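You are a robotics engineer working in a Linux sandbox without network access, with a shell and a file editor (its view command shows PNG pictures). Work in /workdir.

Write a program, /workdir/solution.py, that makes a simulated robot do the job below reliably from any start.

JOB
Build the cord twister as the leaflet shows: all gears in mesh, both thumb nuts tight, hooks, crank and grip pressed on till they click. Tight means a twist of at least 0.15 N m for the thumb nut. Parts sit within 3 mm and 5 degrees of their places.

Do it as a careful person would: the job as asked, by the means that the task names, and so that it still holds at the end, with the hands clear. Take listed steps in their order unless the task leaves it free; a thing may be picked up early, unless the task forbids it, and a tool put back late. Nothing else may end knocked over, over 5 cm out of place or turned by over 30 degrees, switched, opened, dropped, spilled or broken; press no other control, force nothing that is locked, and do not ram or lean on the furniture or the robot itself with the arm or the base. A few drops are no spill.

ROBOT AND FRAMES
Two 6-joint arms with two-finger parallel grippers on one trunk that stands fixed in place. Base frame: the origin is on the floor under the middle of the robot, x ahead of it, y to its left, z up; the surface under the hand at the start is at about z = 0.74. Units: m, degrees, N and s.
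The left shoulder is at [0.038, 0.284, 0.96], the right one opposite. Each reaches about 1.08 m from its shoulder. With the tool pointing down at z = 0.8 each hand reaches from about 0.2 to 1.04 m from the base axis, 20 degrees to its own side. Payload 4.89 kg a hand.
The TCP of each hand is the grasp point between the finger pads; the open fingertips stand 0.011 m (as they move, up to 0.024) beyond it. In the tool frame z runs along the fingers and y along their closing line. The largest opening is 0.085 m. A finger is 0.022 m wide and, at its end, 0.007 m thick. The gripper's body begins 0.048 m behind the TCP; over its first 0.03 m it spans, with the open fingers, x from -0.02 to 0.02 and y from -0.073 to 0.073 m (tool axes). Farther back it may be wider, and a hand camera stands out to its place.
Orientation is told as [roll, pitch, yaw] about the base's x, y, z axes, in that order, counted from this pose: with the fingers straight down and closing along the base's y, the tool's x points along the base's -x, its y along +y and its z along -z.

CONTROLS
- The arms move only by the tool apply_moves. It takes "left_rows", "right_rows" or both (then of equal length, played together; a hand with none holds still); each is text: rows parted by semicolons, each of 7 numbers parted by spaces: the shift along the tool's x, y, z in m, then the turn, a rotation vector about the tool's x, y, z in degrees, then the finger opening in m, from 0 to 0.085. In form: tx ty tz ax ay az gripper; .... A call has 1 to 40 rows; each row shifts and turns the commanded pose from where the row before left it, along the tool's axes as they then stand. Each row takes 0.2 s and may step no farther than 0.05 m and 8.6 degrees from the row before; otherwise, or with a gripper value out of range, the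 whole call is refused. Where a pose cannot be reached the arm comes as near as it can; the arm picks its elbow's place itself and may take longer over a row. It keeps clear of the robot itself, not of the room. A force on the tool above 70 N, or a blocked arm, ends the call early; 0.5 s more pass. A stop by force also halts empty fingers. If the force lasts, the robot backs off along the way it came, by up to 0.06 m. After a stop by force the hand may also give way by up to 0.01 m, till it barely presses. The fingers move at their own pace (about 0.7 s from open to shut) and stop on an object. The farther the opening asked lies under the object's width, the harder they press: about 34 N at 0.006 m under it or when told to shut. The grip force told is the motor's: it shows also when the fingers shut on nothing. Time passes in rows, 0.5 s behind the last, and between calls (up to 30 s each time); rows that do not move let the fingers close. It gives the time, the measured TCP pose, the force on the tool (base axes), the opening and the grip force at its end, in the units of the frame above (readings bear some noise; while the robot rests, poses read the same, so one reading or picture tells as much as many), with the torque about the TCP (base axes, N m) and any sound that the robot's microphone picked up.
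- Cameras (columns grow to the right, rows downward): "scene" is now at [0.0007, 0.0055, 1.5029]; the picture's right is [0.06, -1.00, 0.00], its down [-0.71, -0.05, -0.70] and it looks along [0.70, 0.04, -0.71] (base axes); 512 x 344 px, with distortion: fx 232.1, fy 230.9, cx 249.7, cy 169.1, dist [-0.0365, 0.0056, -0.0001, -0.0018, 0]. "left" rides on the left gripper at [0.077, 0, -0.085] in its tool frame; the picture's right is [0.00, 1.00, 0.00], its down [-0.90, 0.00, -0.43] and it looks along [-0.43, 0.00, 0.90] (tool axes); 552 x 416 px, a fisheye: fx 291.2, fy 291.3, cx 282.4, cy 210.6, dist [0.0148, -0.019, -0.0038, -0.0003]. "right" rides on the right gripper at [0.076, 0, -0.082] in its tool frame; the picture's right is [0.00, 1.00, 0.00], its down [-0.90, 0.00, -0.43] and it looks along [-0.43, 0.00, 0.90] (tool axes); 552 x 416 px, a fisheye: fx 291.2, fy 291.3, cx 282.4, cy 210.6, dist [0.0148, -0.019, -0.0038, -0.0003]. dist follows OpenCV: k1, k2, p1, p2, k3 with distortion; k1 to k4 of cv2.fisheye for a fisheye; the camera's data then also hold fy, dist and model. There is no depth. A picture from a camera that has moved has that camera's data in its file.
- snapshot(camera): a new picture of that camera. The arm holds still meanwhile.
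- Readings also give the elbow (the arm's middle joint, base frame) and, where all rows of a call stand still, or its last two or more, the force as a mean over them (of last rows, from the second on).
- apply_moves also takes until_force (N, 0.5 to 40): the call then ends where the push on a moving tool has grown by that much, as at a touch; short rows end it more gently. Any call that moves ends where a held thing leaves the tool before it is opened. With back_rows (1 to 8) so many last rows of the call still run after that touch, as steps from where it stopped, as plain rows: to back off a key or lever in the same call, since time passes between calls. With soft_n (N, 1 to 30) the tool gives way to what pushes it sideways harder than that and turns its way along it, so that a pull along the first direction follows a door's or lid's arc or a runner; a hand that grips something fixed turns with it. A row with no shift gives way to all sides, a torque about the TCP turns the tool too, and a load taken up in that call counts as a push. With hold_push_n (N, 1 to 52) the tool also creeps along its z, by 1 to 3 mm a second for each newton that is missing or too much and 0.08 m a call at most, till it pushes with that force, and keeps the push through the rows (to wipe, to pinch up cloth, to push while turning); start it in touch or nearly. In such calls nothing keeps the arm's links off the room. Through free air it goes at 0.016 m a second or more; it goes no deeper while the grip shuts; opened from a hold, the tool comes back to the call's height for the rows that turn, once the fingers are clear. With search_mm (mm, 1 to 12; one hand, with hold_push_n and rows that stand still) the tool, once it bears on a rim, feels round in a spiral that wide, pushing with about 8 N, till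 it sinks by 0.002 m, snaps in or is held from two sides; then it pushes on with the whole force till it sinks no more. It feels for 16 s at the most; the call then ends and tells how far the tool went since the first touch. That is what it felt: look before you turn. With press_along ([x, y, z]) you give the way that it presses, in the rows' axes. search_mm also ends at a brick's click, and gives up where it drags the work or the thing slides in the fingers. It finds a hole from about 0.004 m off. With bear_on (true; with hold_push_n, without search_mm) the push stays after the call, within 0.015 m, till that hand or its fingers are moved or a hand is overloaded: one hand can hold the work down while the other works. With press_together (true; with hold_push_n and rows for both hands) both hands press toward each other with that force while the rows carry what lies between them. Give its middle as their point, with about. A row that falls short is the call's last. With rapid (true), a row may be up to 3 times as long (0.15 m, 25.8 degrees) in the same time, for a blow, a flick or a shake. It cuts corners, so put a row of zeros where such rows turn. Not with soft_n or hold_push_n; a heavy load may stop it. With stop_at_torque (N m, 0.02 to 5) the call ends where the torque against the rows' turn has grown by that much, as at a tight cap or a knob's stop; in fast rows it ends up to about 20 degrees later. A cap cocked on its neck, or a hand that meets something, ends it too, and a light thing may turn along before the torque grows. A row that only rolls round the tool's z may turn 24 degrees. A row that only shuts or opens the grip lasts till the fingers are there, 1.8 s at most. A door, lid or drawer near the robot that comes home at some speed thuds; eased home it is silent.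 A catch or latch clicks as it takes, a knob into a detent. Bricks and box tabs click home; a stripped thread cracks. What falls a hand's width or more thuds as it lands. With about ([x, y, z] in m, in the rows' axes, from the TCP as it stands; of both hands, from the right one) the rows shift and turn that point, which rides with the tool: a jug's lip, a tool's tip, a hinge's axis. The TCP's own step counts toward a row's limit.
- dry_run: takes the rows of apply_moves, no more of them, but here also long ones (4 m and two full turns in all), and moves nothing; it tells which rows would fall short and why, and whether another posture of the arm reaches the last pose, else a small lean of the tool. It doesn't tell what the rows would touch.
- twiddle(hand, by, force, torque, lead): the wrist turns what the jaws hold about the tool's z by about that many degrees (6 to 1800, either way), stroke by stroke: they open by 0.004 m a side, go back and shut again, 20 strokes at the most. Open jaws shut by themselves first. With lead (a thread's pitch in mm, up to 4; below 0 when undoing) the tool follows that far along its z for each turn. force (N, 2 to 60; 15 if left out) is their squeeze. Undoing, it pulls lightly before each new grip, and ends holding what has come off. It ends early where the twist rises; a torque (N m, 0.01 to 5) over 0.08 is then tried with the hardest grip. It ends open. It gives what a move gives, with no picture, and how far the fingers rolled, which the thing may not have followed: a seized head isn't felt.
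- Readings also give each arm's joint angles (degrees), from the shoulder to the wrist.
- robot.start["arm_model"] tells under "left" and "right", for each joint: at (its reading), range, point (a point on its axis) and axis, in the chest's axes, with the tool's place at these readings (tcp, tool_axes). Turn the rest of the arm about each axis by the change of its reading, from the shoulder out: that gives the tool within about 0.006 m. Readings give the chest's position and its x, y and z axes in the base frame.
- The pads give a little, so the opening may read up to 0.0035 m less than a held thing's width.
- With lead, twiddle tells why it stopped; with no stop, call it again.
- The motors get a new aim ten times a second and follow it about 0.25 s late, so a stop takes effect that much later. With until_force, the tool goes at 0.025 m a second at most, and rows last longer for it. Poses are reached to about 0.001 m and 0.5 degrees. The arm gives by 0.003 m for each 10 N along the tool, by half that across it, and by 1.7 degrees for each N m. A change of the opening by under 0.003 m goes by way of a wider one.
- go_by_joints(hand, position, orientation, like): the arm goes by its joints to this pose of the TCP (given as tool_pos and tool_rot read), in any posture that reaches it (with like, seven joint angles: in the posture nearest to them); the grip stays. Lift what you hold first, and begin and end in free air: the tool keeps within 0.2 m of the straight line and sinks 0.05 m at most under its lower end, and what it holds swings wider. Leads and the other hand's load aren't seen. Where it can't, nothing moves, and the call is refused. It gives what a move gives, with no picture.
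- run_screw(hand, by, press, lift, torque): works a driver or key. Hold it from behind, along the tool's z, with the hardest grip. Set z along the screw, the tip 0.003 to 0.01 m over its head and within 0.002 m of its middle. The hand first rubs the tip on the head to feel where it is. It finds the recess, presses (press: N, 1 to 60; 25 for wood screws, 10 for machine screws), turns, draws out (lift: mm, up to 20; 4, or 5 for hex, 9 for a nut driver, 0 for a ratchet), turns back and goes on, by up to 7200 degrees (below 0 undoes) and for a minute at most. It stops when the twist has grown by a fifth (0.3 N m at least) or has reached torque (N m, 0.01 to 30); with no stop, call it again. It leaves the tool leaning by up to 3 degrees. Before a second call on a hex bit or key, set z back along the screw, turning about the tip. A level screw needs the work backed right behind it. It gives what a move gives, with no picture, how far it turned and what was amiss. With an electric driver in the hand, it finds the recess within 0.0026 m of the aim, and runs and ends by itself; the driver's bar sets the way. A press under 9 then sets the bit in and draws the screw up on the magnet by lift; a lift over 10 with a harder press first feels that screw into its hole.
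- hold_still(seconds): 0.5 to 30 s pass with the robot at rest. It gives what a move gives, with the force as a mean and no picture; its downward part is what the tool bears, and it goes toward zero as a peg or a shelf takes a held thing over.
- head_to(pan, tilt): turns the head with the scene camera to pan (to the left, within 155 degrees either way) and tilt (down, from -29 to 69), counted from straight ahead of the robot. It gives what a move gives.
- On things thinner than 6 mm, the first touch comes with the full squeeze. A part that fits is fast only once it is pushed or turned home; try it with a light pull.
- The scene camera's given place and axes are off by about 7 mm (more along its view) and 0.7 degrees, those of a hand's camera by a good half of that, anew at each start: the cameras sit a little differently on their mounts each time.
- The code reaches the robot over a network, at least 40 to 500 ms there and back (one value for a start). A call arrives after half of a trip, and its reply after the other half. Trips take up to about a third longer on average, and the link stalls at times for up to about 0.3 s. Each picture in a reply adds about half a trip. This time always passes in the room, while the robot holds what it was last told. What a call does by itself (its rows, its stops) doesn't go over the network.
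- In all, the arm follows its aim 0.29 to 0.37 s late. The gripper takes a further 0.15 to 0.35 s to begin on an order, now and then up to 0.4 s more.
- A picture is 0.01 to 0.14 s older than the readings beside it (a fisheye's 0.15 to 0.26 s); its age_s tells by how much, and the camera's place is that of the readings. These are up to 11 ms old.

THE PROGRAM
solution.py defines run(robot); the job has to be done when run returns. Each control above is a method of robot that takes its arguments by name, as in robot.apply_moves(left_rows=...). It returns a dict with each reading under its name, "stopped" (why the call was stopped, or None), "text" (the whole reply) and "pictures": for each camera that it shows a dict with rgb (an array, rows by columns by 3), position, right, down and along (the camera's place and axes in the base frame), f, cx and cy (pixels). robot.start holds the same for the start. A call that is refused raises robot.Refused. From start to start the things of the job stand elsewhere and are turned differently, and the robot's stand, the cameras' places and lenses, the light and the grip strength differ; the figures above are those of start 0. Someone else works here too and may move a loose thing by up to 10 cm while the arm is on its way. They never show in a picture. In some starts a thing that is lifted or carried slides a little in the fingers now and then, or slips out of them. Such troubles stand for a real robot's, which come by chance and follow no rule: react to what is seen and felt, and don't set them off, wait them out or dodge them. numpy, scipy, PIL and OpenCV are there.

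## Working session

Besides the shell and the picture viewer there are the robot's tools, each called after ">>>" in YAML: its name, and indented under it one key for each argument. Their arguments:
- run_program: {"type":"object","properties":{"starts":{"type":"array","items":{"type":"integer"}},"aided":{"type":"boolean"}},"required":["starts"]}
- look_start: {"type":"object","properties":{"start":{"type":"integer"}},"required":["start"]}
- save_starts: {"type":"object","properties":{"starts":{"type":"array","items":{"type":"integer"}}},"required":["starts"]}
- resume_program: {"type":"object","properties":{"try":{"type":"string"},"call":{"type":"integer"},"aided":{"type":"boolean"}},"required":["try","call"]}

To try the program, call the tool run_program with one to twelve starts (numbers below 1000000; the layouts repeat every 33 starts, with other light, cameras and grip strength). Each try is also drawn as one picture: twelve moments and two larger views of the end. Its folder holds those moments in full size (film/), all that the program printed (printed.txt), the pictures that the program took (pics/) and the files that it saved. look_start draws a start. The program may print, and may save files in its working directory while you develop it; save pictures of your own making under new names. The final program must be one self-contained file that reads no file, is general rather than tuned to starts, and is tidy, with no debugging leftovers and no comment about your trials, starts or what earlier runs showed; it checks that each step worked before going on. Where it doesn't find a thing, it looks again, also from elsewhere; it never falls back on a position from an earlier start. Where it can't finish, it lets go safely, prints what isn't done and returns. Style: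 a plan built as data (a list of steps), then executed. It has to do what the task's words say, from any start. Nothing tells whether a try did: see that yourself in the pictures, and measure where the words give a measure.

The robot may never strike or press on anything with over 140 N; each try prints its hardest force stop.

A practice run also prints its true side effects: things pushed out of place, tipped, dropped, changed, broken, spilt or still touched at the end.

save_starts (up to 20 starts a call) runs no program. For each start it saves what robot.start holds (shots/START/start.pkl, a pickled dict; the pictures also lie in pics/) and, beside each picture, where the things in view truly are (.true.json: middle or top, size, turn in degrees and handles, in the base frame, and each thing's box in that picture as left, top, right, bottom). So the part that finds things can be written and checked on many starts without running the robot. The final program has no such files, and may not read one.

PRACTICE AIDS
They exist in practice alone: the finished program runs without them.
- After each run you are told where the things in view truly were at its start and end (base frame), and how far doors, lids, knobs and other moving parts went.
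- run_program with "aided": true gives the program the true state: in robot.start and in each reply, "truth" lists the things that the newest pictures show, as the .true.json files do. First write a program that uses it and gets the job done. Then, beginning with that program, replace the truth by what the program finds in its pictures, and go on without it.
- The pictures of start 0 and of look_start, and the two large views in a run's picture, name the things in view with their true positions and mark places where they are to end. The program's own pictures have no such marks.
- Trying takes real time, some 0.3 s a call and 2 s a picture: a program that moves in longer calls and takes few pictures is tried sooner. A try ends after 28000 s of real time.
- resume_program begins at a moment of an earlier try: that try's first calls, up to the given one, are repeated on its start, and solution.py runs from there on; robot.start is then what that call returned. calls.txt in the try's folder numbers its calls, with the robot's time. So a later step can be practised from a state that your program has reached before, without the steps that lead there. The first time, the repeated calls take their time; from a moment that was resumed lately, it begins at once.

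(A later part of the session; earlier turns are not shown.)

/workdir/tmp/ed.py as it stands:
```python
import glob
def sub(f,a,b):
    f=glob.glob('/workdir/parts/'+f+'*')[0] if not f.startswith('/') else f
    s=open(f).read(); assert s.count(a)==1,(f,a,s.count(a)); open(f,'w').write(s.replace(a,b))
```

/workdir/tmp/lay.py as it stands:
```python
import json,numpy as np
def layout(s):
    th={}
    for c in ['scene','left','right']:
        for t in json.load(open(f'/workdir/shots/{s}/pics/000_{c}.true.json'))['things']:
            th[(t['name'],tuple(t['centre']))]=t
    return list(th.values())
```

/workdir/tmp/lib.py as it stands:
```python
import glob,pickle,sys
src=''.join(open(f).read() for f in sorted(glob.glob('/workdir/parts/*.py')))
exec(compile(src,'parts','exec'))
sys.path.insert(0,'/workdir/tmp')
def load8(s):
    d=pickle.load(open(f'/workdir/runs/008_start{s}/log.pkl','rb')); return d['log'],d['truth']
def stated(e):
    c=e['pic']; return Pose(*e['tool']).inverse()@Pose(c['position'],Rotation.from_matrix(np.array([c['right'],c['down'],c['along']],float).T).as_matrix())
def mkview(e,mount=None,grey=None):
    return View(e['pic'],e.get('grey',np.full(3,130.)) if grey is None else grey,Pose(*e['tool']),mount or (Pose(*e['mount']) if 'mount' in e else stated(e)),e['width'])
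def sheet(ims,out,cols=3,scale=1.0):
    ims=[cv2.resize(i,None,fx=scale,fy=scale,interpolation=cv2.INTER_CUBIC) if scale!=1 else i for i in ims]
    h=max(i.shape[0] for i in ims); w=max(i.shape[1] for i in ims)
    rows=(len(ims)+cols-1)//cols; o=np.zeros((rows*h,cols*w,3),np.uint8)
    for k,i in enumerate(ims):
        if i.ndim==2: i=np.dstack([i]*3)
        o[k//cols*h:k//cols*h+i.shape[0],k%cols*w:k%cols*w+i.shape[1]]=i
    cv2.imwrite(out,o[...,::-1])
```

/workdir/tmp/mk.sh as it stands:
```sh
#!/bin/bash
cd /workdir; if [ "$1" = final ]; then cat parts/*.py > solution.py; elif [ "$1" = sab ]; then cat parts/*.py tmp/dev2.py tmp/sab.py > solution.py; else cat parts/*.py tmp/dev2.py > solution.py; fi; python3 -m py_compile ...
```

>>> run_program:
  starts: [71,72,73,74,75,76,77,78,79,80,81,82]

```text
start 71: the program ran to its end; ended at 1090 s after 436 calls; force stops 0; side effects: none; picture: runs/018_start71/film.png
truly, at the start (base frame, m): twister base middle [0.827, -0.17, 0.766], turned 162.0 degrees; idler gear middle [0.592, 0.273, 0.751], turned -159.0 degrees; large gear middle [0.698, 0.015, 0.755], turned -89.0 degrees; hook gear middle [0.742, 0.325, 0.755], turned -13.0 degrees; hook gear middle [0.703, 0.138, 0.755], turned -100.0 degrees; hook gear middle [0.626, -0.093, 0.755], turned 137.0 degrees; hook gear middle [0.801, 0.107, 0.755], turned -13.0 degrees; spacer middle [0.615, -0.249, 0.745], turned 147.0 degrees; spacer middle [0.844, -0.329, 0.745], turned -128.0 degrees; cross plate middle [0.932, 0.15, 0.76], turned -89.0 degrees; thumb nut middle [0.773, -0.332, 0.747], turned 95.0 degrees; thumb nut middle [0.855, -0.632, 0.747], turned 5.0 degrees; cord hook middle [0.813, -0.414, 0.759], turned -112.0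 degrees; cord hook middle [0.749, -0.62, 0.759], turned 1.0 degrees; cord hook middle [0.721, -0.445, 0.759], turned 1.0 degrees; cord hook middle [0.665, -0.584, 0.759], turned 168.0 degrees
truly, at the end (base frame, m): twister base middle [0.827, -0.169, 0.766], turned 162.0 degrees; idler gear middle [0.803, -0.162, 0.773], turned 167.0 degrees; large gear middle [0.88, -0.186, 0.777], turned -135.0 degrees; hook gear middle [0.814, -0.127, 0.777], turned -6.0 degrees; hook gear middle [0.769, -0.151, 0.777], turned 23.0 degrees; hook gear middle [0.837, -0.172, 0.777], turned 113.0 degrees; hook gear middle [0.792, -0.196, 0.777], turned -158.0 degrees; spacer middle [0.725, -0.137, 0.767], turned 156.0 degrees; spacer middle [0.929, -0.202, 0.767], turned 152.0 degrees; cross plate middle [0.826, -0.169, 0.775], turned 162.0 degrees; thumb nut middle [0.928, -0.202, 0.786], turned 80.0 degrees; thumb nut middle [0.725, -0.136, 0.786], turned 12.0 degrees; cord hook middle [0.837, -0.172, 0.804], turned -85.0 degrees; cord hook middle [0.814, -0.127, 0.804], turned 22.0 degrees; cord hook middle [0.769, -0.151, 0.804], turned 25.0 degrees; cord hook middle [0.792, -0.196, 0.804], turned -169.0 degrees
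spacer: the spacer is not where it was
The cord twister is built.

start 72: the program ran to its end; ended at 1358 s after 473 calls; force stops 0; side effects: none; picture: runs/018_start72/film.png
truly, at the start (base frame, m): twister base middle [0.876, -0.116, 0.766], turned -80.0 degrees; idler gear middle [0.729, -0.143, 0.751], turned 65.0 degrees; large gear middle [0.843, 0.271, 0.755], turned 39.0 degrees; hook gear middle [0.862, 0.096, 0.755], turned -121.0 degrees; hook gear middle [0.888, 0.356, 0.755], turned -178.0 degrees; hook gear middle [0.699, 0.011, 0.755], turned 43.0 degrees; hook gear middle [0.713, 0.098, 0.755], turned -107.0 degrees; spacer middle [0.698, -0.204, 0.745], turned 94.0 degrees; spacer middle [0.669, -0.433, 0.745], turned 7.0 degrees; cross plate middle [0.987, 0.199, 0.76], turned -89.0 degrees; thumb nut middle [0.86, -0.429, 0.747], turned -97.0 degrees; thumb nut middle [0.915, -0.308, 0.747], turned 101.0 degrees; cord hook middle [1.001, 0.033, 0.759], turned 28.0 degrees; cord hook middle [0.948, -0.447, 0.759], turned 147.0 degrees; cord hook middle [0.785, -0.414, 0.759], turned -129.0 degrees; cord hook middle [0.681, -0.244, 0.759], turned 17.0 degrees
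truly, at the end (base frame, m): twister base middle [0.866, -0.124, 0.766], turned -80.0 degrees; idler gear middle [0.87, -0.148, 0.773], turned 63.0 degrees; large gear middle [0.856, -0.069, 0.777], turned 54.0 degrees; hook gear middle [0.906, -0.142, 0.777], turned -149.0 degrees; hook gear middle [0.835, -0.154, 0.777], turned 2.0 degrees; hook gear middle [0.864, -0.113, 0.777], turned 92.0 degrees; hook gear middle [0.876, -0.184, 0.777], turned 153.0 degrees; cross plate middle [0.866, -0.124, 0.775], turned -80.0 degrees; thumb nut middle [0.847, -0.018, 0.786], turned 83.0 degrees; cord hook middle [0.835, -0.154, 0.804], turned -1.0 degrees; cord hook middle [0.906, -0.142, 0.804], turned 167.0 degrees; cord hook middle [0.864, -0.113, 0.804], turned 25.0 degrees; crank middle [0.858, -0.079, 0.795], turned -81.0 degrees; crank grip middle [0.86, -0.093, 0.81], turned -17.0 degrees
cross plate: the cross plate is not where it was
The cord twister is built.

start 73: the program ran to its end; ended at 1073 s after 384 calls; force stops 0; side effects: none; picture: runs/018_start73/film.png
truly, at the start (base frame, m): twister base middle [0.713, -0.038, 0.766], turned -101.0 degrees; idler gear middle [0.611, 0.162, 0.751], turned -93.0 degrees; large gear middle [0.767, 0.169, 0.755], turned -63.0 degrees; hook gear middle [0.708, 0.384, 0.755], turned 28.0 degrees; hook gear middle [0.641, 0.307, 0.755], turned -63.0 degrees; hook gear middle [0.742, 0.292, 0.755], turned 5.0 degrees; hook gear middle [0.89, 0.439, 0.755], turned 96.0 degrees; spacer middle [0.694, -0.22, 0.745], turned -168.0 degrees; cross plate middle [0.92, 0.158, 0.76], turned -83.0 degrees; thumb nut middle [0.836, -0.454, 0.747], turned -111.0 degrees; thumb nut middle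 [0.935, -0.224, 0.747], turned -149.0 degrees; cord hook middle [0.909, -0.298, 0.759], turned -154.0 degrees; cord hook middle [0.887, -0.351, 0.759], turned -53.0 degrees; cord hook middle [0.746, -0.462, 0.759], turned 117.0 degrees; cord hook middle [0.788, -0.281, 0.759], turned 118.0 degrees; crank middle [0.937, -0.023, 0.75], turned -100.0 degrees
truly, at the end (base frame, m): twister base middle [0.712, -0.038, 0.766], turned -102.0 degrees; idler gear middle [0.707, -0.062, 0.773], turned -112.0 degrees; large gear middle [0.723, 0.017, 0.777], turned 33.0 degrees; hook gear middle [0.742, -0.07, 0.777], turned 13.0 degrees; hook gear middle [0.7, -0.097, 0.777], turned -166.0 degrees; hook gear middle [0.714, -0.027, 0.777], turned 42.0 degrees; hook gear middle [0.672, -0.055, 0.777], turned -107.0 degrees; cross plate middle [0.712, -0.038, 0.775], turned -102.0 degrees; thumb nut middle [0.69, -0.142, 0.786], turned -108.0 degrees; thumb nut middle [0.734, 0.067, 0.786], turned -156.0 degrees; cord hook middle [0.7, -0.097, 0.804], turned -157.0 degrees; cord hook middle [0.742, -0.07, 0.804], turned -51.0 degrees; cord hook middle [0.672, -0.055, 0.804], turned 122.0 degrees; cord hook middle [0.714, -0.027, 0.804], turned 139.0 degrees; crank middle [0.721, 0.007, 0.795], turned -101.0 degrees; crank grip middle [0.719, -0.007, 0.81], turned 86.0 degrees
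The cord twister is built.

start 74: the program ran to its end; ended at 1084 s after 424 calls; force stops 0; side effects: none; picture: runs/018_start74/film.png
truly, at the start (base frame, m): twister base middle [0.844, -0.059, 0.766], turned -96.0 degrees; idler gear middle [0.612, -0.098, 0.751], turned 142.0 degrees; large gear middle [0.624, 0.109, 0.755], turned 168.0 degrees; hook gear middle [0.708, 0.137, 0.755], turned 146.0 degrees; hook gear middle [0.795, 0.295, 0.755], turned 151.0 degrees; hook gear middle [0.661, 0.257, 0.755], turned -36.0 degrees; hook gear middle [0.697, 0.395, 0.755], turned 145.0 degrees; spacer middle [0.747, -0.351, 0.745], turned 44.0 degrees; spacer middle [0.708, -0.115, 0.745], turned 153.0 degrees; cross plate middle [0.919, 0.255, 0.76], turned -89.0 degrees; thumb nut middle [0.714, -0.042, 0.747], turned -176.0 degrees; thumb nut middle [0.73, -0.558, 0.747], turned 126.0 degrees; cord hook middle [0.681, -0.368, 0.759], turned -18.0 degrees; cord hook middle [0.939, -0.362, 0.759], turned 110.0 degrees; cord hook middle [0.832, -0.404, 0.759], turned -5.0 degrees; cord hook middle [0.997, -0.188, 0.759], turned -56.0 degrees
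truly, at the end (base frame, m): twister base middle [0.842, -0.058, 0.766], turned -96.0 degrees; idler gear middle [0.84, -0.083, 0.773], turned 138.0 degrees; large gear middle [0.848, -0.003, 0.777], turned -101.0 degrees; hook gear middle [0.843, -0.047, 0.777], turned 166.0 degrees; hook gear middle [0.875, -0.087, 0.777], turned 104.0 degrees; hook gear middle [0.836, -0.119, 0.777], turned -164.0 degrees; hook gear middle [0.804, -0.079, 0.777], turned -45.0 degrees; cross plate middle [0.842, -0.059, 0.775], turned -96.0 degrees; thumb nut middle [0.853, 0.048, 0.786], turned 163.0 degrees; thumb nut middle [0.831, -0.165, 0.786], turned 130.0 degrees; cord hook middle [0.875, -0.087, 0.804], turned -7.0 degrees; cord hook middle [0.843, -0.047, 0.804], turned 132.0 degrees; cord hook middle [0.836, -0.119, 0.804], turned 16.0 degrees; cord hook middle [0.804, -0.079, 0.804], turned -67.0 degrees; crank middle [0.847, -0.013, 0.795], turned -96.0 degrees; crank grip middle [0.845, -0.027, 0.81], turned 76.0 degrees
The cord twister is built.

start 75: the program ran to its end; ended at 1230 s after 455 calls; force stops 0; side effects: none; picture: runs/018_start75/film.png
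truly, at the start (base frame, m): twister base middle [0.835, -0.155, 0.766], turned -88.0 degrees; idler gear middle [0.689, 0.068, 0.751], turned -162.0 degrees; large gear middle [0.699, -0.181, 0.755], turned -27.0 degrees; hook gear middle [0.701, -0.046, 0.755], turned -147.0 degrees; hook gear middle [0.761, 0.1, 0.755], turned 68.0 degrees; hook gear middle [0.691, 0.286, 0.755], turned 116.0 degrees; hook gear middle [0.833, 0.264, 0.755], turned 103.0 degrees; spacer middle [0.78, -0.52, 0.745], turned -159.0 degrees; spacer middle [0.843, -0.364, 0.745], turned -84.0 degrees; cross plate middle [0.966, 0.162, 0.76], turned -105.0 degrees; thumb nut middle [0.707, -0.361, 0.747], turned 116.0 degrees; thumb nut middle [0.668, -0.264, 0.747], turned 89.0 degrees; cord hook middle [0.945, -0.478, 0.759], turned -3.0 degrees; cord hook middle [0.949, -0.395, 0.759], turned 127.0 degrees; cord hook middle [1.027, -0.281, 0.759], turned -8.0 degrees; cord hook middle [0.794, -0.337, 0.759], turned -31.0 degrees
truly, at the end (base frame, m): twister base middle [0.831, -0.155, 0.766], turned -88.0 degrees; idler gear middle [0.832, -0.18, 0.773], turned 177.0 degrees; large gear middle [0.829, -0.099, 0.777], turned 8.0 degrees; hook gear middle [0.831, -0.144, 0.777], turned -99.0 degrees; hook gear middle [0.833, -0.216, 0.777], turned -38.0 degrees; hook gear middle [0.796, -0.181, 0.777], turned -129.0 degrees; hook gear middle [0.868, -0.179, 0.777], turned 81.0 degrees; cross plate middle [0.832, -0.155, 0.775], turned -88.0 degrees; thumb nut middle [0.835, -0.262, 0.786], turned 95.0 degrees; thumb nut middle [0.828, -0.048, 0.786], turned 77.0 degrees; cord hook middle [0.868, -0.179, 0.804], turned 17.0 degrees; cord hook middle [0.833, -0.216, 0.804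], turned 139.0 degrees; cord hook middle [0.796, -0.181, 0.804], turned -20.0 degrees; cord hook middle [0.831, -0.144, 0.804], turned 43.0 degrees; crank middle [0.83, -0.11, 0.795], turned -89.0 degrees; crank grip middle [0.83, -0.124, 0.81], turned -152.0 degrees
thumb nut: the thumb nut is not where it was
The cord twister is built.

start 76: the program ran to its end; ended at 1153 s after 450 calls; force stops 0; side effects: none; picture: runs/018_start76/film.png
truly, at the start (base frame, m): twister base middle [0.827, -0.089, 0.766], turned -85.0 degrees; idler gear middle [0.692, 0.214, 0.751], turned 41.0 degrees; large gear middle [0.97, 0.04, 0.755], turned -61.0 degrees; hook gear middle [0.693, 0.285, 0.755], turned -88.0 degrees; hook gear middle [0.715, 0.138, 0.755], turned 32.0 degrees; hook gear middle [0.819, 0.134, 0.755], turned -75.0 degrees; hook gear middle [0.795, 0.313, 0.755], turned -84.0 degrees; spacer middle [0.945, -0.248, 0.745], turned -133.0 degrees; spacer middle [1.013, -0.109, 0.745], turned 76.0 degrees; cross plate middle [0.933, 0.282, 0.76], turned -100.0 degrees; thumb nut middle [0.698, -0.222, 0.747], turned 154.0 degrees; thumb nut middle [0.875, -0.447, 0.747], turned 98.0 degrees; cord hook middle [0.741, -0.283, 0.759], turned 67.0 degrees; cord hook middle [0.949, -0.174, 0.759], turned -147.0 degrees; cord hook middle [0.852, -0.284, 0.759], turned -94.0 degrees; cord hook middle [0.648, -0.287, 0.759], turned 105.0 degrees
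truly, at the end (base frame, m): twister base middle [0.826, -0.088, 0.766], turned -85.0 degrees; idler gear middle [0.828, -0.113, 0.773], turned 18.0 degrees; large gear middle [0.821, -0.033, 0.777], turned 4.0 degrees; hook gear middle [0.792, -0.116, 0.777], turned 7.0 degrees; hook gear middle [0.825, -0.077, 0.777], turned 67.0 degrees; hook gear middle [0.831, -0.149, 0.777], turned 158.0 degrees; hook gear middle [0.864, -0.11, 0.777], turned -143.0 degrees; cross plate middle [0.826, -0.088, 0.775], turned -85.0 degrees; thumb nut middle [0.817, 0.018, 0.786], turned 143.0 degrees; thumb nut middle [0.835, -0.195, 0.786], turned 92.0 degrees; cord hook middle [0.831, -0.149, 0.804], turned 77.0 degrees; cord hook middle [0.792, -0.116, 0.804], turned -151.0 degrees; cord hook middle [0.825, -0.077, 0.804], turned -80.0 degrees; cord hook middle [0.864, -0.11, 0.804], turned 116.0 degrees; crank middle [0.822, -0.043, 0.795], turned -85.0 degrees; crank grip middle [0.823, -0.058, 0.81], turned 96.0 degrees
The cord twister is built.

start 77: the program ran to its end; ended at 1112 s after 418 calls; force stops 0; side effects: none; picture: runs/018_start77/film.png
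truly, at the start (base frame, m): twister base middle [0.778, -0.189, 0.766], turned -81.0 degrees; idler gear middle [0.594, -0.316, 0.751], turned -105.0 degrees; large gear middle [0.921, -0.221, 0.755], turned 165.0 degrees; hook gear middle [0.796, 0.062, 0.755], turned 97.0 degrees; hook gear middle [0.638, 0.231, 0.755], turned -102.0 degrees; hook gear middle [0.645, -0.09, 0.755], turned -12.0 degrees; hook gear middle [0.705, 0.257, 0.755], turned 15.0 degrees; spacer middle [0.726, -0.434, 0.745], turned 25.0 degrees; spacer middle [0.644, -0.165, 0.745], turned -85.0 degrees; cross plate middle [0.948, 0.099, 0.76], turned -93.0 degrees; thumb nut middle [0.883, -0.492, 0.747], turned 137.0 degrees; thumb nut middle [0.823, -0.388, 0.747], turned 115.0 degrees; cord hook middle [0.73, -0.67, 0.759], turned -146.0 degrees; cord hook middle [0.922, -0.338, 0.759], turned -67.0 degrees; cord hook middle [0.658, -0.396, 0.759], turned -134.0 degrees; cord hook middle [0.77, -0.43, 0.759], turned -118.0 degrees
truly, at the end (base frame, m): twister base middle [0.775, -0.19, 0.766], turned -81.0 degrees; idler gear middle [0.779, -0.214, 0.773], turned -96.0 degrees; large gear middle [0.766, -0.134, 0.777], turned -92.0 degrees; hook gear middle [0.784, -0.25, 0.777], turned 10.0 degrees; hook gear middle [0.814, -0.209, 0.777], turned -141.0 degrees; hook gear middle [0.773, -0.179, 0.777], turned 39.0 degrees; hook gear middle [0.743, -0.22, 0.777], turned -169.0 degrees; cross plate middle [0.775, -0.19, 0.775], turned -81.0 degrees; thumb nut middle [0.791, -0.296, 0.786], turned 129.0 degrees; thumb nut middle [0.758, -0.084, 0.786], turned 111.0 degrees; cord hook middle [0.743, -0.22, 0.804], turned -109.0 degrees; cord hook middle [0.773, -0.179,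 0.804], turned -55.0 degrees; cord hook middle [0.814, -0.209, 0.804], turned -117.0 degrees; cord hook middle [0.784, -0.25, 0.804], turned -103.0 degrees; crank middle [0.768, -0.145, 0.795], turned -81.0 degrees; crank grip middle [0.77, -0.159, 0.81], turned 86.0 degrees
crank: the crank is not where it was
The cord twister is built.

start 78: the program ran to its end; ended at 1275 s after 479 calls; force stops 0; side effects: none; picture: runs/018_start78/film.png
truly, at the start (base frame, m): twister base middle [0.887, 0.06, 0.766], turned 174.0 degrees; idler gear middle [0.797, 0.258, 0.751], turned 17.0 degrees; large gear middle [0.802, 0.494, 0.755], turned 126.0 degrees; hook gear middle [0.73, 0.189, 0.755], turned 65.0 degrees; hook gear middle [0.81, 0.4, 0.755], turned 157.0 degrees; hook gear middle [0.661, 0.194, 0.755], turned -160.0 degrees; hook gear middle [0.711, 0.321, 0.755], turned -169.0 degrees; spacer middle [0.955, -0.349, 0.745], turned -83.0 degrees; spacer middle [0.912, -0.09, 0.745], turned -62.0 degrees; cross plate middle [0.96, 0.318, 0.76], turned -83.0 degrees; thumb nut middle [0.988, -0.146, 0.747], turned 104.0 degrees; thumb nut middle [0.746, -0.331, 0.747], turned -146.0 degrees; cord hook middle [0.793, -0.257, 0.759], turned -144.0 degrees; cord hook middle [0.861, -0.162, 0.759], turned -99.0 degrees; cord hook middle [0.906, -0.168, 0.759], turned -59.0 degrees; cord hook middle [0.885, -0.371, 0.759], turned 131.0 degrees
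truly, at the end (base frame, m): twister base middle [0.787, 0.121, 0.766], turned 175.0 degrees; idler gear middle [0.762, 0.123, 0.773], turned 6.0 degrees; large gear middle [0.843, 0.116, 0.777], turned 103.0 degrees; hook gear middle [0.798, 0.12, 0.777], turned 88.0 degrees; hook gear middle [0.759, 0.087, 0.777], turned 58.0 degrees; hook gear middle [0.765, 0.159, 0.777], turned -61.0 degrees; hook gear middle [0.726, 0.126, 0.777], turned 29.0 degrees; spacer middle [0.68, 0.13, 0.767], turned -66.0 degrees; cross plate middle [0.786, 0.121, 0.775], turned 175.0 degrees; thumb nut middle [0.68, 0.13, 0.786], turned 106.0 degrees; thumb nut middle [0.893, 0.111, 0.786], turned -124.0 degrees; cord hook middle [0.759, 0.087, 0.804], turned -149.0 degrees; cord hook middle [0.798, 0.12, 0.804], turned -119.0 degrees; cord hook middle [0.726, 0.126, 0.804], turned -36.0 degrees; cord hook middle [0.765, 0.159, 0.804], turned -180.0 degrees; crank middle [0.832, 0.117, 0.795], turned 175.0 degrees
The cord twister is built.

start 79: the program ran to its end; ended at 1100 s after 372 calls; force stops 0; side effects: none; picture: runs/018_start79/film.png
truly, at the start (base frame, m): twister base middle [0.778, 0.0, 0.766], turned -90.0 degrees; idler gear middle [0.654, 0.115, 0.751], turned 75.0 degrees; large gear middle [0.649, 0.197, 0.755], turned 73.0 degrees; hook gear middle [0.635, -0.056, 0.755], turned 130.0 degrees; hook gear middle [0.736, 0.212, 0.755], turned 110.0 degrees; hook gear middle [0.727, 0.327, 0.755], turned 27.0 degrees; hook gear middle [0.629, 0.379, 0.755], turned 108.0 degrees; spacer middle [0.84, -0.235, 0.745], turned 35.0 degrees; spacer middle [0.794, -0.228, 0.745], turned 65.0 degrees; cross plate middle [0.881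, 0.3, 0.76], turned -96.0 degrees; thumb nut middle [0.631, -0.229, 0.747], turned 11.0 degrees; thumb nut middle [0.793, -0.464, 0.747], turned 7.0 degrees; cord hook middle [0.913, -0.05, 0.759], turned -22.0 degrees; cord hook middle [0.669, -0.351, 0.759], turned -101.0 degrees; cord hook middle [0.851, -0.37, 0.759], turned -141.0 degrees; cord hook middle [0.614, -0.399, 0.759], turned 145.0 degrees
truly, at the end (base frame, m): twister base middle [0.777, 0.002, 0.766], turned -90.0 degrees; idler gear middle [0.777, -0.023, 0.773], turned 64.0 degrees; large gear middle [0.777, 0.058, 0.777], turned 171.0 degrees; hook gear middle [0.777, 0.013, 0.777], turned 162.0 degrees; hook gear middle [0.777, -0.059, 0.777], turned 42.0 degrees; hook gear middle [0.813, -0.023, 0.777], turned 11.0 degrees; hook gear middle [0.741, -0.023, 0.777], turned -78.0 degrees; cross plate middle [0.777, 0.002, 0.775], turned -90.0 degrees; thumb nut middle [0.777, 0.109, 0.786], turned 12.0 degrees; thumb nut middle [0.777, -0.105, 0.786], turned 9.0 degrees; cord hook middle [0.741, -0.023, 0.804], turned -17.0 degrees; cord hook middle [0.777, 0.013, 0.804], turned -74.0 degrees; cord hook middle [0.777, -0.059, 0.804], turned -118.0 degrees; cord hook middle [0.813, -0.023, 0.804], turned 165.0 degrees; crank middle [0.777, 0.048, 0.795], turned -91.0 degrees; crank grip middle [0.776, 0.033, 0.81], turned 75.0 degrees
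The cord twister is built.

start 80: the program ran to its end; ended at 1199 s after 425 calls; force stops 0; side effects: none; picture: runs/018_start80/film.png
truly, at the start (base frame, m): twister base middle [0.782, -0.075, 0.766], turned -93.0 degrees; idler gear middle [0.677, 0.151, 0.751], turned 146.0 degrees; large gear middle [0.731, 0.259, 0.755], turned -107.0 degrees; hook gear middle [0.645, -0.001, 0.755], turned 10.0 degrees; hook gear middle [0.655, 0.371, 0.755], turned 127.0 degrees; hook gear middle [0.969, 0.014, 0.755], turned -150.0 degrees; hook gear middle [0.752, 0.385, 0.755], turned 28.0 degrees; spacer middle [0.647, -0.076, 0.745], turned 8.0 degrees; spacer middle [0.933, -0.41, 0.745], turned 115.0 degrees; cross plate middle [0.88, 0.249, 0.76], turned -84.0 degrees; thumb nut middle [0.639, -0.334, 0.747], turned -144.0 degrees; thumb nut middle [0.841, -0.355, 0.747], turned 56.0 degrees; cord hook middle [0.901, -0.283, 0.759], turned -116.0 degrees; cord hook middle [0.767, -0.281, 0.759], turned 88.0 degrees; cord hook middle [0.968, -0.069, 0.759], turned -119.0 degrees; cord hook middle [0.934, -0.195, 0.759], turned 29.0 degrees
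truly, at the end (base frame, m): twister base middle [0.779, -0.076, 0.766], turned -92.0 degrees; idler gear middle [0.778, -0.101, 0.773], turned 126.0 degrees; large gear middle [0.781, -0.02, 0.777], turned -27.0 degrees; hook gear middle [0.78, -0.065, 0.777], turned 35.0 degrees; hook gear middle [0.814, -0.102, 0.777], turned 64.0 degrees; hook gear middle [0.743, -0.099, 0.777], turned -25.0 degrees; hook gear middle [0.777, -0.137, 0.777], turned -114.0 degrees; cross plate middle [0.78, -0.075, 0.775], turned -93.0 degrees; thumb nut middle [0.775, -0.183, 0.786], turned -180.0 degrees; thumb nut middle [0.784, 0.031, 0.786], turned 56.0 degrees; cord hook middle [0.814, -0.102, 0.804], turned -112.0 degrees; cord hook middle [0.777, -0.137, 0.804], turned 99.0 degrees; cord hook middle [0.743, -0.099, 0.804], turned -139.0 degrees; cord hook middle [0.78, -0.065, 0.804], turned 40.0 degrees; crank middle [0.781, -0.031, 0.795], turned -91.0 degrees; crank grip middle [0.781, -0.045, 0.81], turned 117.0 degrees
The cord twister is built.

start 81: the program ran to its end; ended at 1084 s after 392 calls; force stops 0; side effects: none; picture: runs/018_start81/film.png
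truly, at the start (base frame, m): twister base middle [0.805, -0.055, 0.766], turned -93.0 degrees; idler gear middle [0.65, 0.385, 0.751], turned 85.0 degrees; large gear middle [0.656, 0.049, 0.755], turned -66.0 degrees; hook gear middle [0.695, 0.257, 0.755], turned -49.0 degrees; hook gear middle [0.714, 0.33, 0.755], turned -105.0 degrees; hook gear middle [0.789, 0.266, 0.755], turned 88.0 degrees; hook gear middle [0.746, 0.144, 0.755], turned 28.0 degrees; spacer middle [0.944, -0.28, 0.745], turned -123.0 degrees; spacer middle [0.898, -0.235, 0.745], turned -159.0 degrees; cross plate middle [0.923, 0.235, 0.76], turned -92.0 degrees; thumb nut middle [0.808, -0.271, 0.747], turned -179.0 degrees; thumb nut middle [0.654, -0.254, 0.747], turned 124.0 degrees; cord hook middle [0.747, -0.403, 0.759], turned -1.0 degrees; cord hook middle [0.795, -0.403, 0.759], turned 44.0 degrees; cord hook middle [0.905, -0.309, 0.759], turned -94.0 degrees; cord hook middle [0.768, -0.249, 0.759], turned -90.0 degrees
truly, at the end (base frame, m): twister base middle [0.804, -0.053, 0.766], turned -93.0 degrees; idler gear middle [0.803, -0.078, 0.773], turned 50.0 degrees; large gear middle [0.807, 0.003, 0.777], turned 3.0 degrees; hook gear middle [0.839, -0.08, 0.777], turned -100.0 degrees; hook gear middle [0.767, -0.076, 0.777], turned 80.0 degrees; hook gear middle [0.801, -0.114, 0.777], turned -11.0 degrees; hook gear middle [0.805, -0.042, 0.777], turned 110.0 degrees; cross plate middle [0.804, -0.053, 0.775], turned -93.0 degrees; thumb nut middle [0.799, -0.16, 0.786], turned 158.0 degrees; thumb nut middle [0.809, 0.053, 0.786], turned 116.0 degrees; cord hook middle [0.767, -0.076, 0.804], turned 15.0 degrees; cord hook middle [0.839, -0.08, 0.804], turned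 58.0 degrees; cord hook middle [0.801, -0.114, 0.804], turned -80.0 degrees; cord hook middle [0.805, -0.042, 0.804], turned -76.0 degrees; crank middle [0.806, -0.008, 0.795], turned -93.0 degrees; crank grip middle [0.806, -0.022, 0.81], turned 37.0 degrees
The cord twister is built.

start 82: the program ran to its end; ended at 1288 s after 465 calls; force stops 0; side effects: none; picture: runs/018_start82/film.png
truly, at the start (base frame, m): twister base middle [0.811, -0.001, 0.766], turned 163.0 degrees; idler gear middle [0.633, 0.158, 0.751], turned 67.0 degrees; large gear middle [0.763, 0.184, 0.755], turned 160.0 degrees; hook gear middle [0.684, 0.532, 0.755], turned 47.0 degrees; hook gear middle [0.645, 0.412, 0.755], turned 82.0 degrees; hook gear middle [0.695, 0.279, 0.755], turned -165.0 degrees; hook gear middle [0.841, 0.502, 0.755], turned 34.0 degrees; spacer middle [0.72, -0.135, 0.745], turned 146.0 degrees; spacer middle [0.806, -0.31, 0.745], turned -50.0 degrees; cross plate middle [0.877, 0.293, 0.76], turned -92.0 degrees; thumb nut middle [0.625, -0.15, 0.747], turned 15.0 degrees; thumb nut middle [0.826, -0.176, 0.747], turned -17.0 degrees; cord hook middle [0.887, -0.275, 0.759], turned 114.0 degrees; cord hook middle [0.803, -0.48, 0.759], turned -80.0 degrees; cord hook middle [0.759, -0.443, 0.759], turned 88.0 degrees; crank middle [1.073, -0.214, 0.75], turned -90.0 degrees
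truly, at the end (base frame, m): twister base middle [0.761, -0.011, 0.766], turned 163.0 degrees; idler gear middle [0.738, -0.004, 0.773], turned 53.0 degrees; large gear middle [0.815, -0.027, 0.777], turned 151.0 degrees; hook gear middle [0.748, 0.031, 0.777], turned 108.0 degrees; hook gear middle [0.703, 0.007, 0.777], turned -102.0 degrees; hook gear middle [0.772, -0.014, 0.777], turned 138.0 degrees; hook gear middle [0.727, -0.038, 0.777], turned -72.0 degrees; spacer middle [0.659, 0.02, 0.767], turned -22.0 degrees; cross plate middle [0.761, -0.011, 0.775], turned 163.0 degrees; thumb nut middle [0.659, 0.02, 0.786], turned 6.0 degrees; thumb nut middle [0.864, -0.041, 0.786], turned -34.0 degrees; cord hook middle [0.772, -0.014, 0.804], turned 134.0 degrees; cord hook middle [0.727, -0.038, 0.804], turned -75.0 degrees; cord hook middle [0.748, 0.031, 0.804], turned -38.0 degrees; cord hook middle [0.703, 0.007, 0.804], turned 124.0 degrees; crank middle [0.805, -0.024, 0.795], turned 165.0 degrees
hook gear: the hook gear is not where it was
crank: the crank slipped from the fingers
The cord twister is built.
```

```bash
cd /workdir/runs; ls 018_start82 | grep -v '^v[0-9]' ; for d in 018_start*; do echo "$d snaps $(grep -c 'heard: .*snap' $d/texts.txt) torque $(grep -c 'torque asked' $d/texts.txt) thud $(grep -c 'thud' $d/texts.txt) crack $(grep -c 'crack' $d/texts.txt)"; grep -E "TROUBLE|REFUSED|short|Traceback|INSPECT|lower False|seated False" $d/log.txt | cut -c1-170; done
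```

```text
calls.txt
film
film.png
log.txt
pics
printed.txt
solution.py
texts.txt
018_start71 snaps 6 torque 2 thud 0 crack 0
 178  314 TROUBLE the spacer is not where it was
 209  372   INSPECT spacer [ 820.6 -382.6  740. ] -> q 1.00 tilt 0 z 0 None
018_start72 snaps 6 torque 2 thud 0 crack 0
 256  566 TROUBLE the cross plate is not where it was
 285  634   INSPECT cross plate [713.3 105.4 740. ] -> q 0.99 tilt 0 z 0 None
018_start73 snaps 6 torque 2 thud 0 crack 0
018_start74 snaps 6 torque 2 thud 0 crack 0
018_start75 snaps 6 torque 2 thud 0 crack 0
 273  715 TROUBLE the thumb nut is not where it was
 304  771   INSPECT thumb nut [ 690.3 -428.9  740. ] -> q 0.93 tilt 0 z -0 None
018_start76 snaps 6 torque 2 thud 0 crack 0
018_start77 snaps 6 torque 2 thud 0 crack 0
 351  970 TROUBLE the crank is not where it was
 382 1023   INSPECT crank [ 776.2 -613.6  740. ] -> q 0.90 tilt 0 z -0 None
018_start78 snaps 6 torque 2 thud 0 crack 0
018_start79 snaps 6 torque 2 thud 0 crack 0
018_start80 snaps 6 torque 2 thud 0 crack 0
018_start81 snaps 6 torque 2 thud 0 crack 0
018_start82 snaps 6 torque 2 thud 0 crack 0
 113  231 TROUBLE the hook gear is not where it was
 144  294   INSPECT hook gear [892.9 478.8 740. ] -> q 0.92 tilt 0 z 1 None
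 387 1100 TROUBLE the crank slipped from the fingers
 418 1158   INSPECT crank [1067.3 -200.   740. ] -> q 0.69 tilt 0 z -1 None
```

View /workdir/runs/018_start82/film.png

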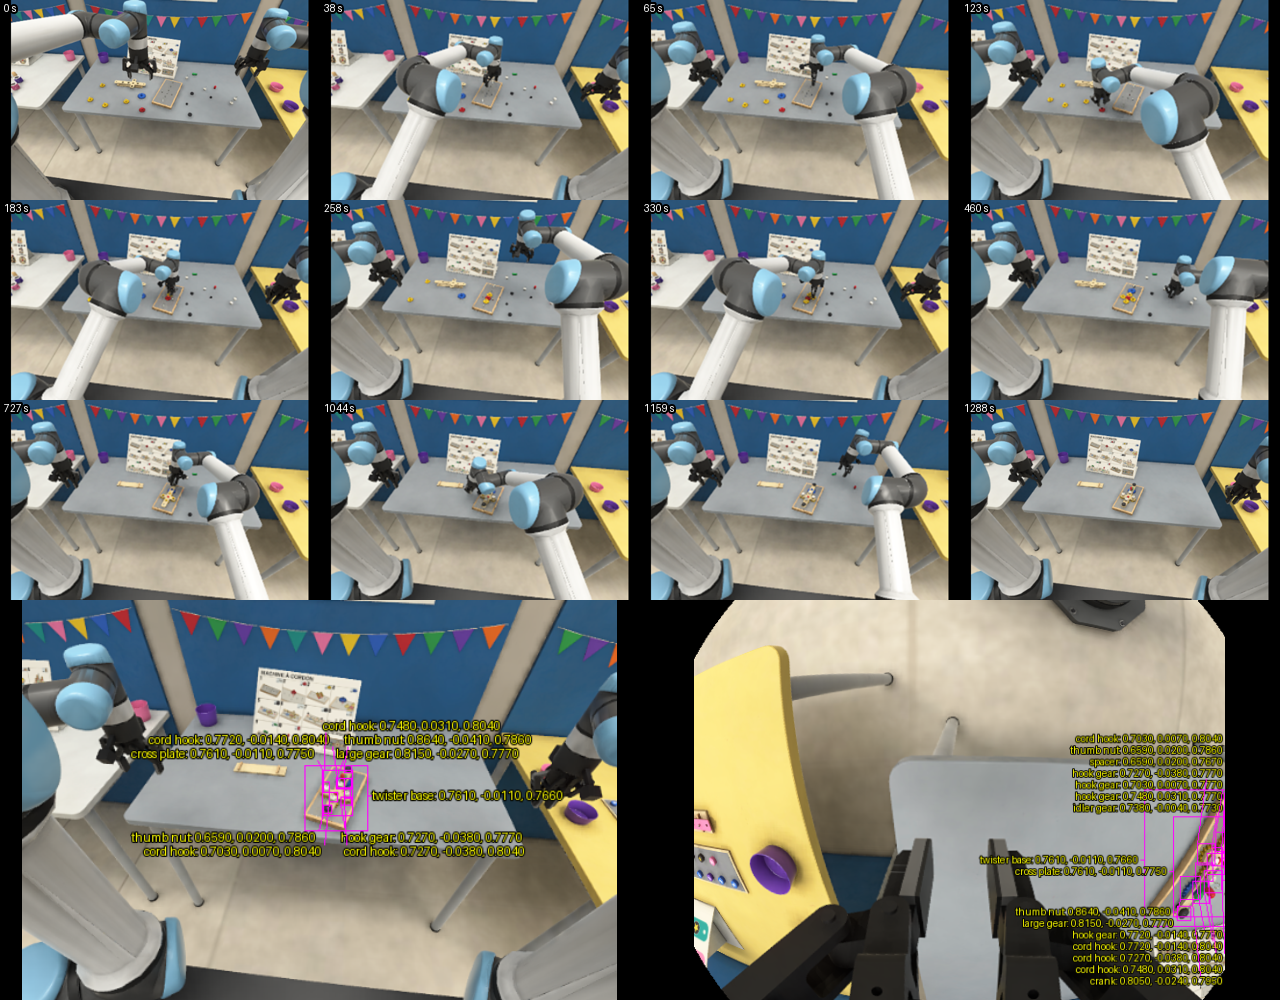

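View /workdir/tmp/leaflet.png

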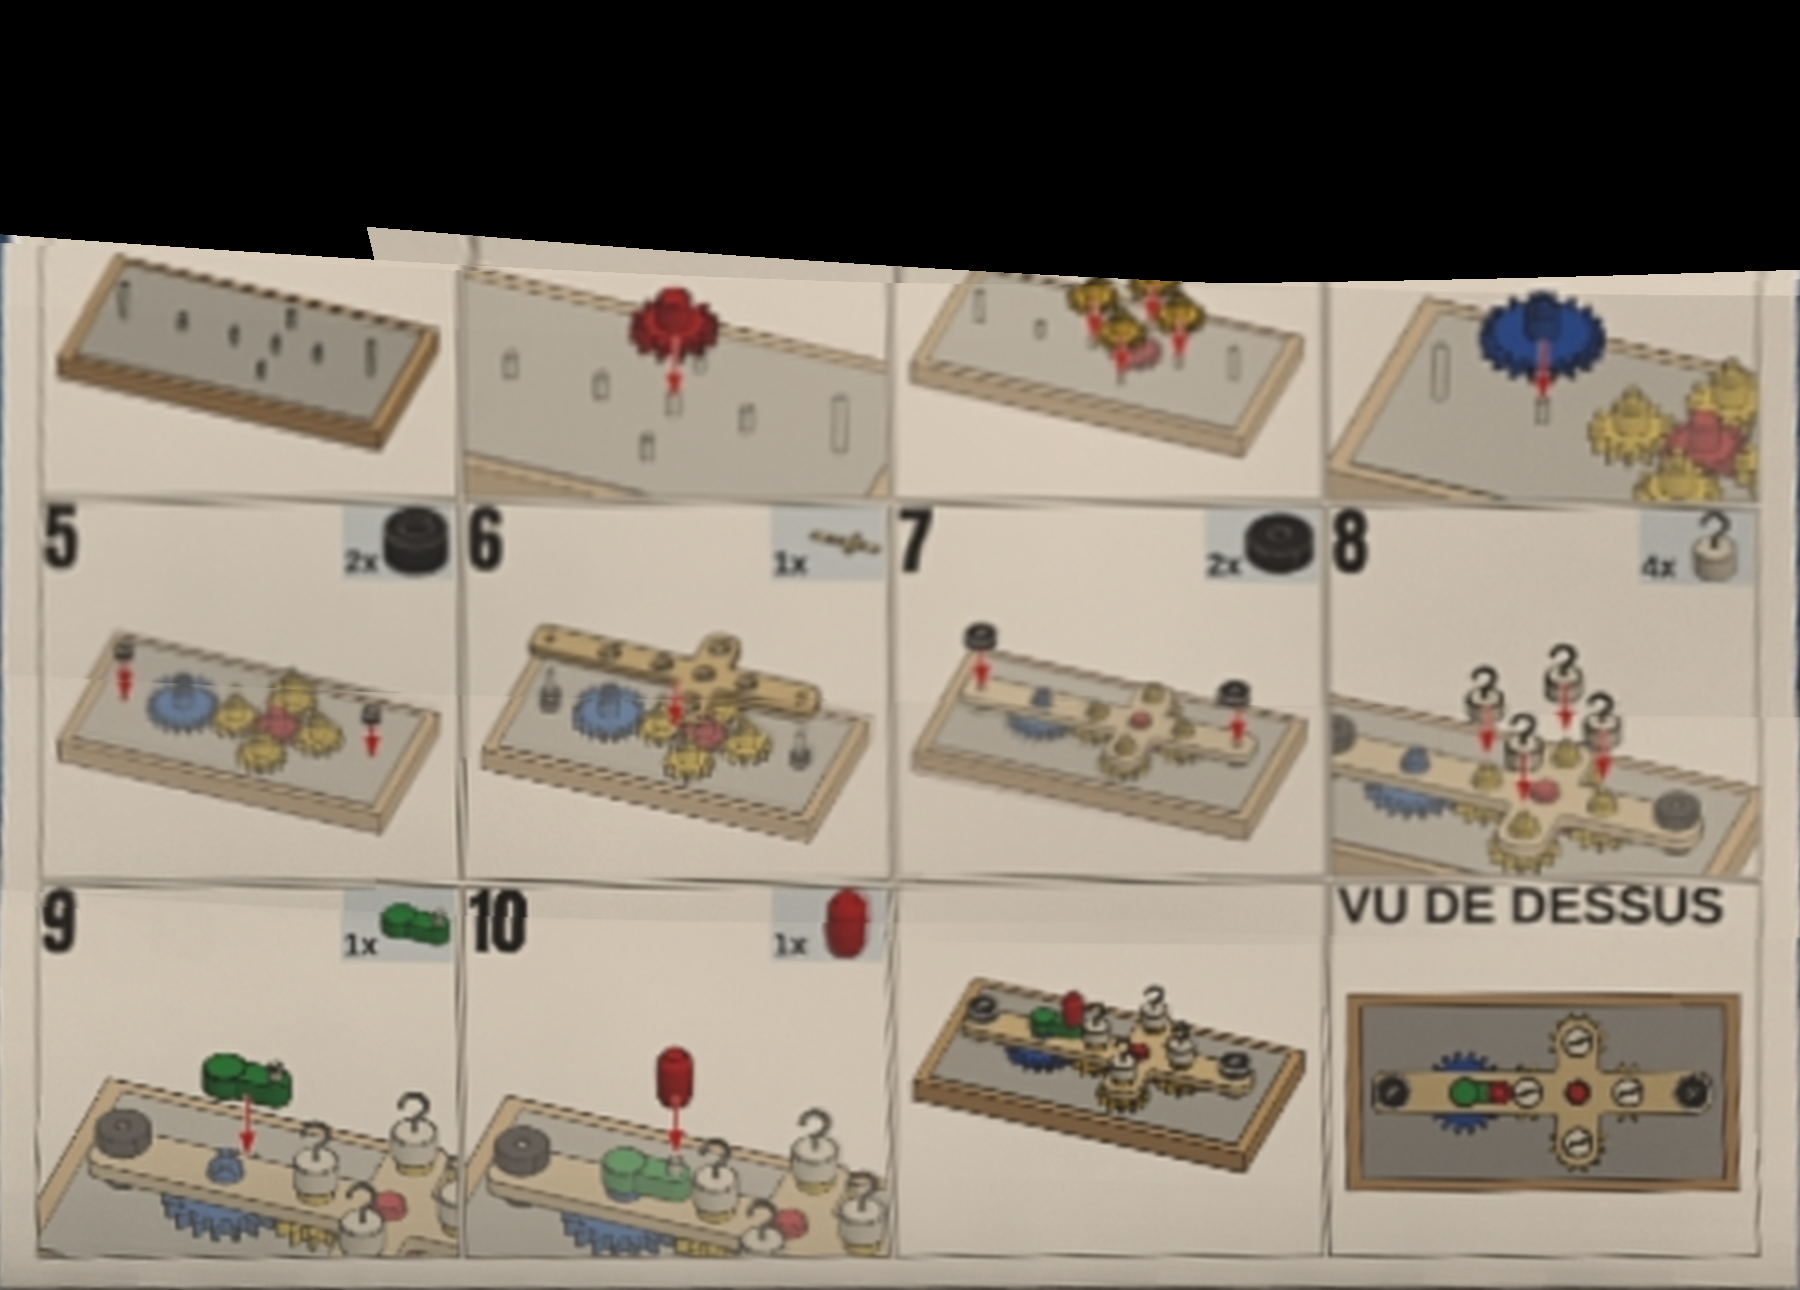

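```bash
cd /workdir/runs; grep -n "torque asked" -B1 -A8 018_start82/texts.txt | cut -c1-260 | head -40; ls 018_start82/film 018_start82/pics | head -30; ls 018_start82/pics | wc -l; sed -n '/ 387 1100/,$p' 018_start82/log.txt | cut -c1-200 | head -50
```

```text
1891-strokes: 4
1892:stopped: the twist at the wrist rose to the torque asked for
1893-
1894-#276 apply_moves {'right_rows': 8}
1895-time_s: 729.3
1896-right_tool_pos: [0.865, -0.041, 0.8536]
1897-right_tool_rot: [0.1, -0.5, 41.6]
1898-right_force: [-0.9, 0.8, -0.8]
1899-right_mean force: [0.01, -0.05, 0.39]
1900-right_wrist_torque: [0.03, -0.01, 0.02]
--
2076-strokes: 4
2077:stopped: the twist at the wrist rose to the torque asked for
2078-
2079-#301 apply_moves {'right_rows': 8}
2080-time_s: 929.8
2081-right_tool_pos: [0.6588, 0.0201, 0.8535]
2082-right_tool_rot: [0.4, -0.1, 48.2]
2083-right_force: [-0.3, 0.0, 0.1]
2084-right_mean force: [-0.22, 0.0, 0.12]
2085-right_wrist_torque: [-0.01, 0.01, 0.03]
018_start82/film:
00_0s.png
01_38s.png
02_65s.png
03_123s.png
04_183s.png
05_258s.png
06_330s.png
07_460s.png
08_727s.png
09_1044s.png
10_1159s.png
11_1288s.png

018_start82/pics:
000_left.json
000_left.png
000_right.json
000_right.png
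000_scene.json
000_scene.png
006_right.json
006_right.png
008_right.json
008_right.png
011_right.json
011_right.png
013_right.json
013_right.png
019_left.json
246
 387 1100    > ['stopped in row 8 (right hand): the held thing left the tool; the commanded pose is now the measured one'] [ 0.9  0.6 -0.6] 0.1
 387 1100 TROUBLE the crank slipped from the fingers
 418 1158   INSPECT crank [1067.3 -200.   740. ] -> q 0.69 tilt 0 z -1 None
 418 1158 SURVEY 2 [(' grip', 910, -354), ('crank', 1068, -199)]
 418 1158 STEP 15 crank
 418 1158  take right crank [1068.8 -199.5  740. ] twist 25 lean 36 merit -0.4
 421 1185     sight crank [-1.  -0.2  0. ] q 0.78
 423 1192     held [ 9.8 10.6 25.2] 42.5 33.3
 428 1206  let go [ 799.9 -150.1  740. ] lean 36 twist 76
 429 1208  take right crank [ 799.9 -150.1  740. ] twist -25 lean 0 merit 9.8
 432 1215     sight crank [0.4 0.6 0. ] q 0.92
 434 1222     held [ 0.   0.  26.1] 20.8 33.8
 437 1230     inhand crank [-0.6  0.1  0. ] yaw -0.4 tilt 0.3 q 0.91
 437 1230     see_base base [-0.5  0.4  0. ] yaw -0.3 tilt 0.0 q 1.00
 440 1233     inhand crank [-0.5  0.1  0. ] yaw -0.5 tilt 0.2 q 0.91
 440 1233     see_base base [ 0.2 -0.1  0. ] yaw 0.0 tilt 0.0 q 1.00
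 442 1239    > ['heard: snap'] [-2.  -0.2  8.5] 20.8
 442 1239  lower True [-0.3 -0.1  0.6] twist 145
 444 1242  let go [814.9 -27.  785.1] lean 0 twist 146
 446 1244     see_base base [-0.2  0.3  0. ] yaw -0.0 tilt 0.0 q 1.00
 446 1244     see_on_pin crank [ 0.3 -0.1  0.7] yaw -0.8 tilt 0.0 q 0.79
 446 1244  seated True
 446 1244 STEP 16 crank grip
 446 1244  take right crank grip [ 910.8 -354.4  740. ] twist 0 lean 0 merit 10.0
 449 1253     sight crank grip [0.7 0.2 0. ] q 1.00
 451 1259     held [ 0.2  0.  31.4] 16.7 34.0
 454 1266     inhand crank grip [-0.5  0.2 -0. ] yaw 0.0 tilt 0.1 q 0.44
 454 1266     inhand crank grip [1.5 0.1 0.4] yaw 0.0 tilt 0.1 q 0.05
 454 1266     see_base base [-0.2  0.   0. ] yaw -0.1 tilt 0.0 q 1.00
 454 1266     see_on_pin crank [0. 0. 0.] yaw 0.0 tilt 0.0 q 0.00
 457 1270     inhand crank grip [-0.5 -0.3 -0. ] yaw -0.0 tilt 0.1 q 0.78
 457 1270     see_base base [ 0.2 -0.1  0. ] yaw 0.0 tilt 0.0 q 1.00
 457 1270     see_on_pin crank [0. 0. 0.] yaw 0.0 tilt 0.0 q 0.00
 459 1276    > ['heard: snap'] [-1.4 -0.1  5.6] 16.7
 459 1276  lower True [-0.1 -0.1  0. ] twist 140
 461 1279  let go [790.9 -19.8 796.5] lean 0 twist 140
 463 1281     see_base base [0.1 0.1 0. ] yaw -0.0 tilt 0.0 q 1.00
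 463 1281     see_on_pin crank grip [-0.1 -0.5 -0.1] yaw 0.0 tilt 0.0 q 0.98
 463 1281  seated True
 465 1288 END
```

```bash
cd /workdir/tmp; cat > t2.py <<'E'
from ed import sub
sub('60','''        self.surveys, self.calibrated, self.stale = 0, False, True
''','''        self.surveys, self.calibrated, self.stale = 0, False, True
        self.troubles = (Trouble, robot.Refused, *FIT_ERRORS)
''')
sub('60','''            except (Trouble, self.robot.Refused) as trouble:
                print(f"{step.kind.name}: {trouble}")
''','''            except self.troubles as trouble:
                print(f"{step.kind.name}: {trouble}")
''')
sub('60','''            except (Trouble, self.robot.Refused) as trouble:
                print(trouble)
''','''            except self.troubles as trouble:
                print(trouble)
''')
sub('30','''EDGE_DROP = 0.09
''','''EDGE_DROP = 0.09
FIT_ERRORS = (ValueError, cv2.error)
''')
E
python3 t2.py; cd ..; tmp/mk.sh; cd tmp; export OMP_NUM_THREADS=1; (timeout 500 python3 mock.py 5 > m0.txt 2>&1 &) ; timeout 500 python3 mock.py 12 > m1.txt 2>&1; sleep 10; tail -n 3 m0.txt m1.txt | cut -c1-200; cd ..; tmp/mk.sh final; cp -r parts tmp/parts_019; grep -n "open(\|pickle\|truth\|import " solution.py; grep -n "#" solution.py | grep -v "^[0-9]*:\s*# ----"; md5sum solution.py
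```

```text
1922 solution.py
==> m0.txt <==
The cord twister is built.
== 5: on 17 picks 21 shots 94 calls 405 sim 1132 base moved [0. 0.] cpu 43 ['call 46: hands near [0.592 0.273 0.841] [0.55 0.5  1.  ]']

==> m1.txt <==
The cord twister is built.
== 12: on 17 picks 21 shots 95 calls 412 sim 1155 base moved [-0.12  0.01] cpu 41 []
1833 solution.py
3:import copy
4:import itertools
5:import math
6:from dataclasses import dataclass, field
8:import cv2
9:import numpy as np
10:from scipy.spatial.transform import Rotation
31808ad923699006aeb493dcb80d1ece  solution.py
```

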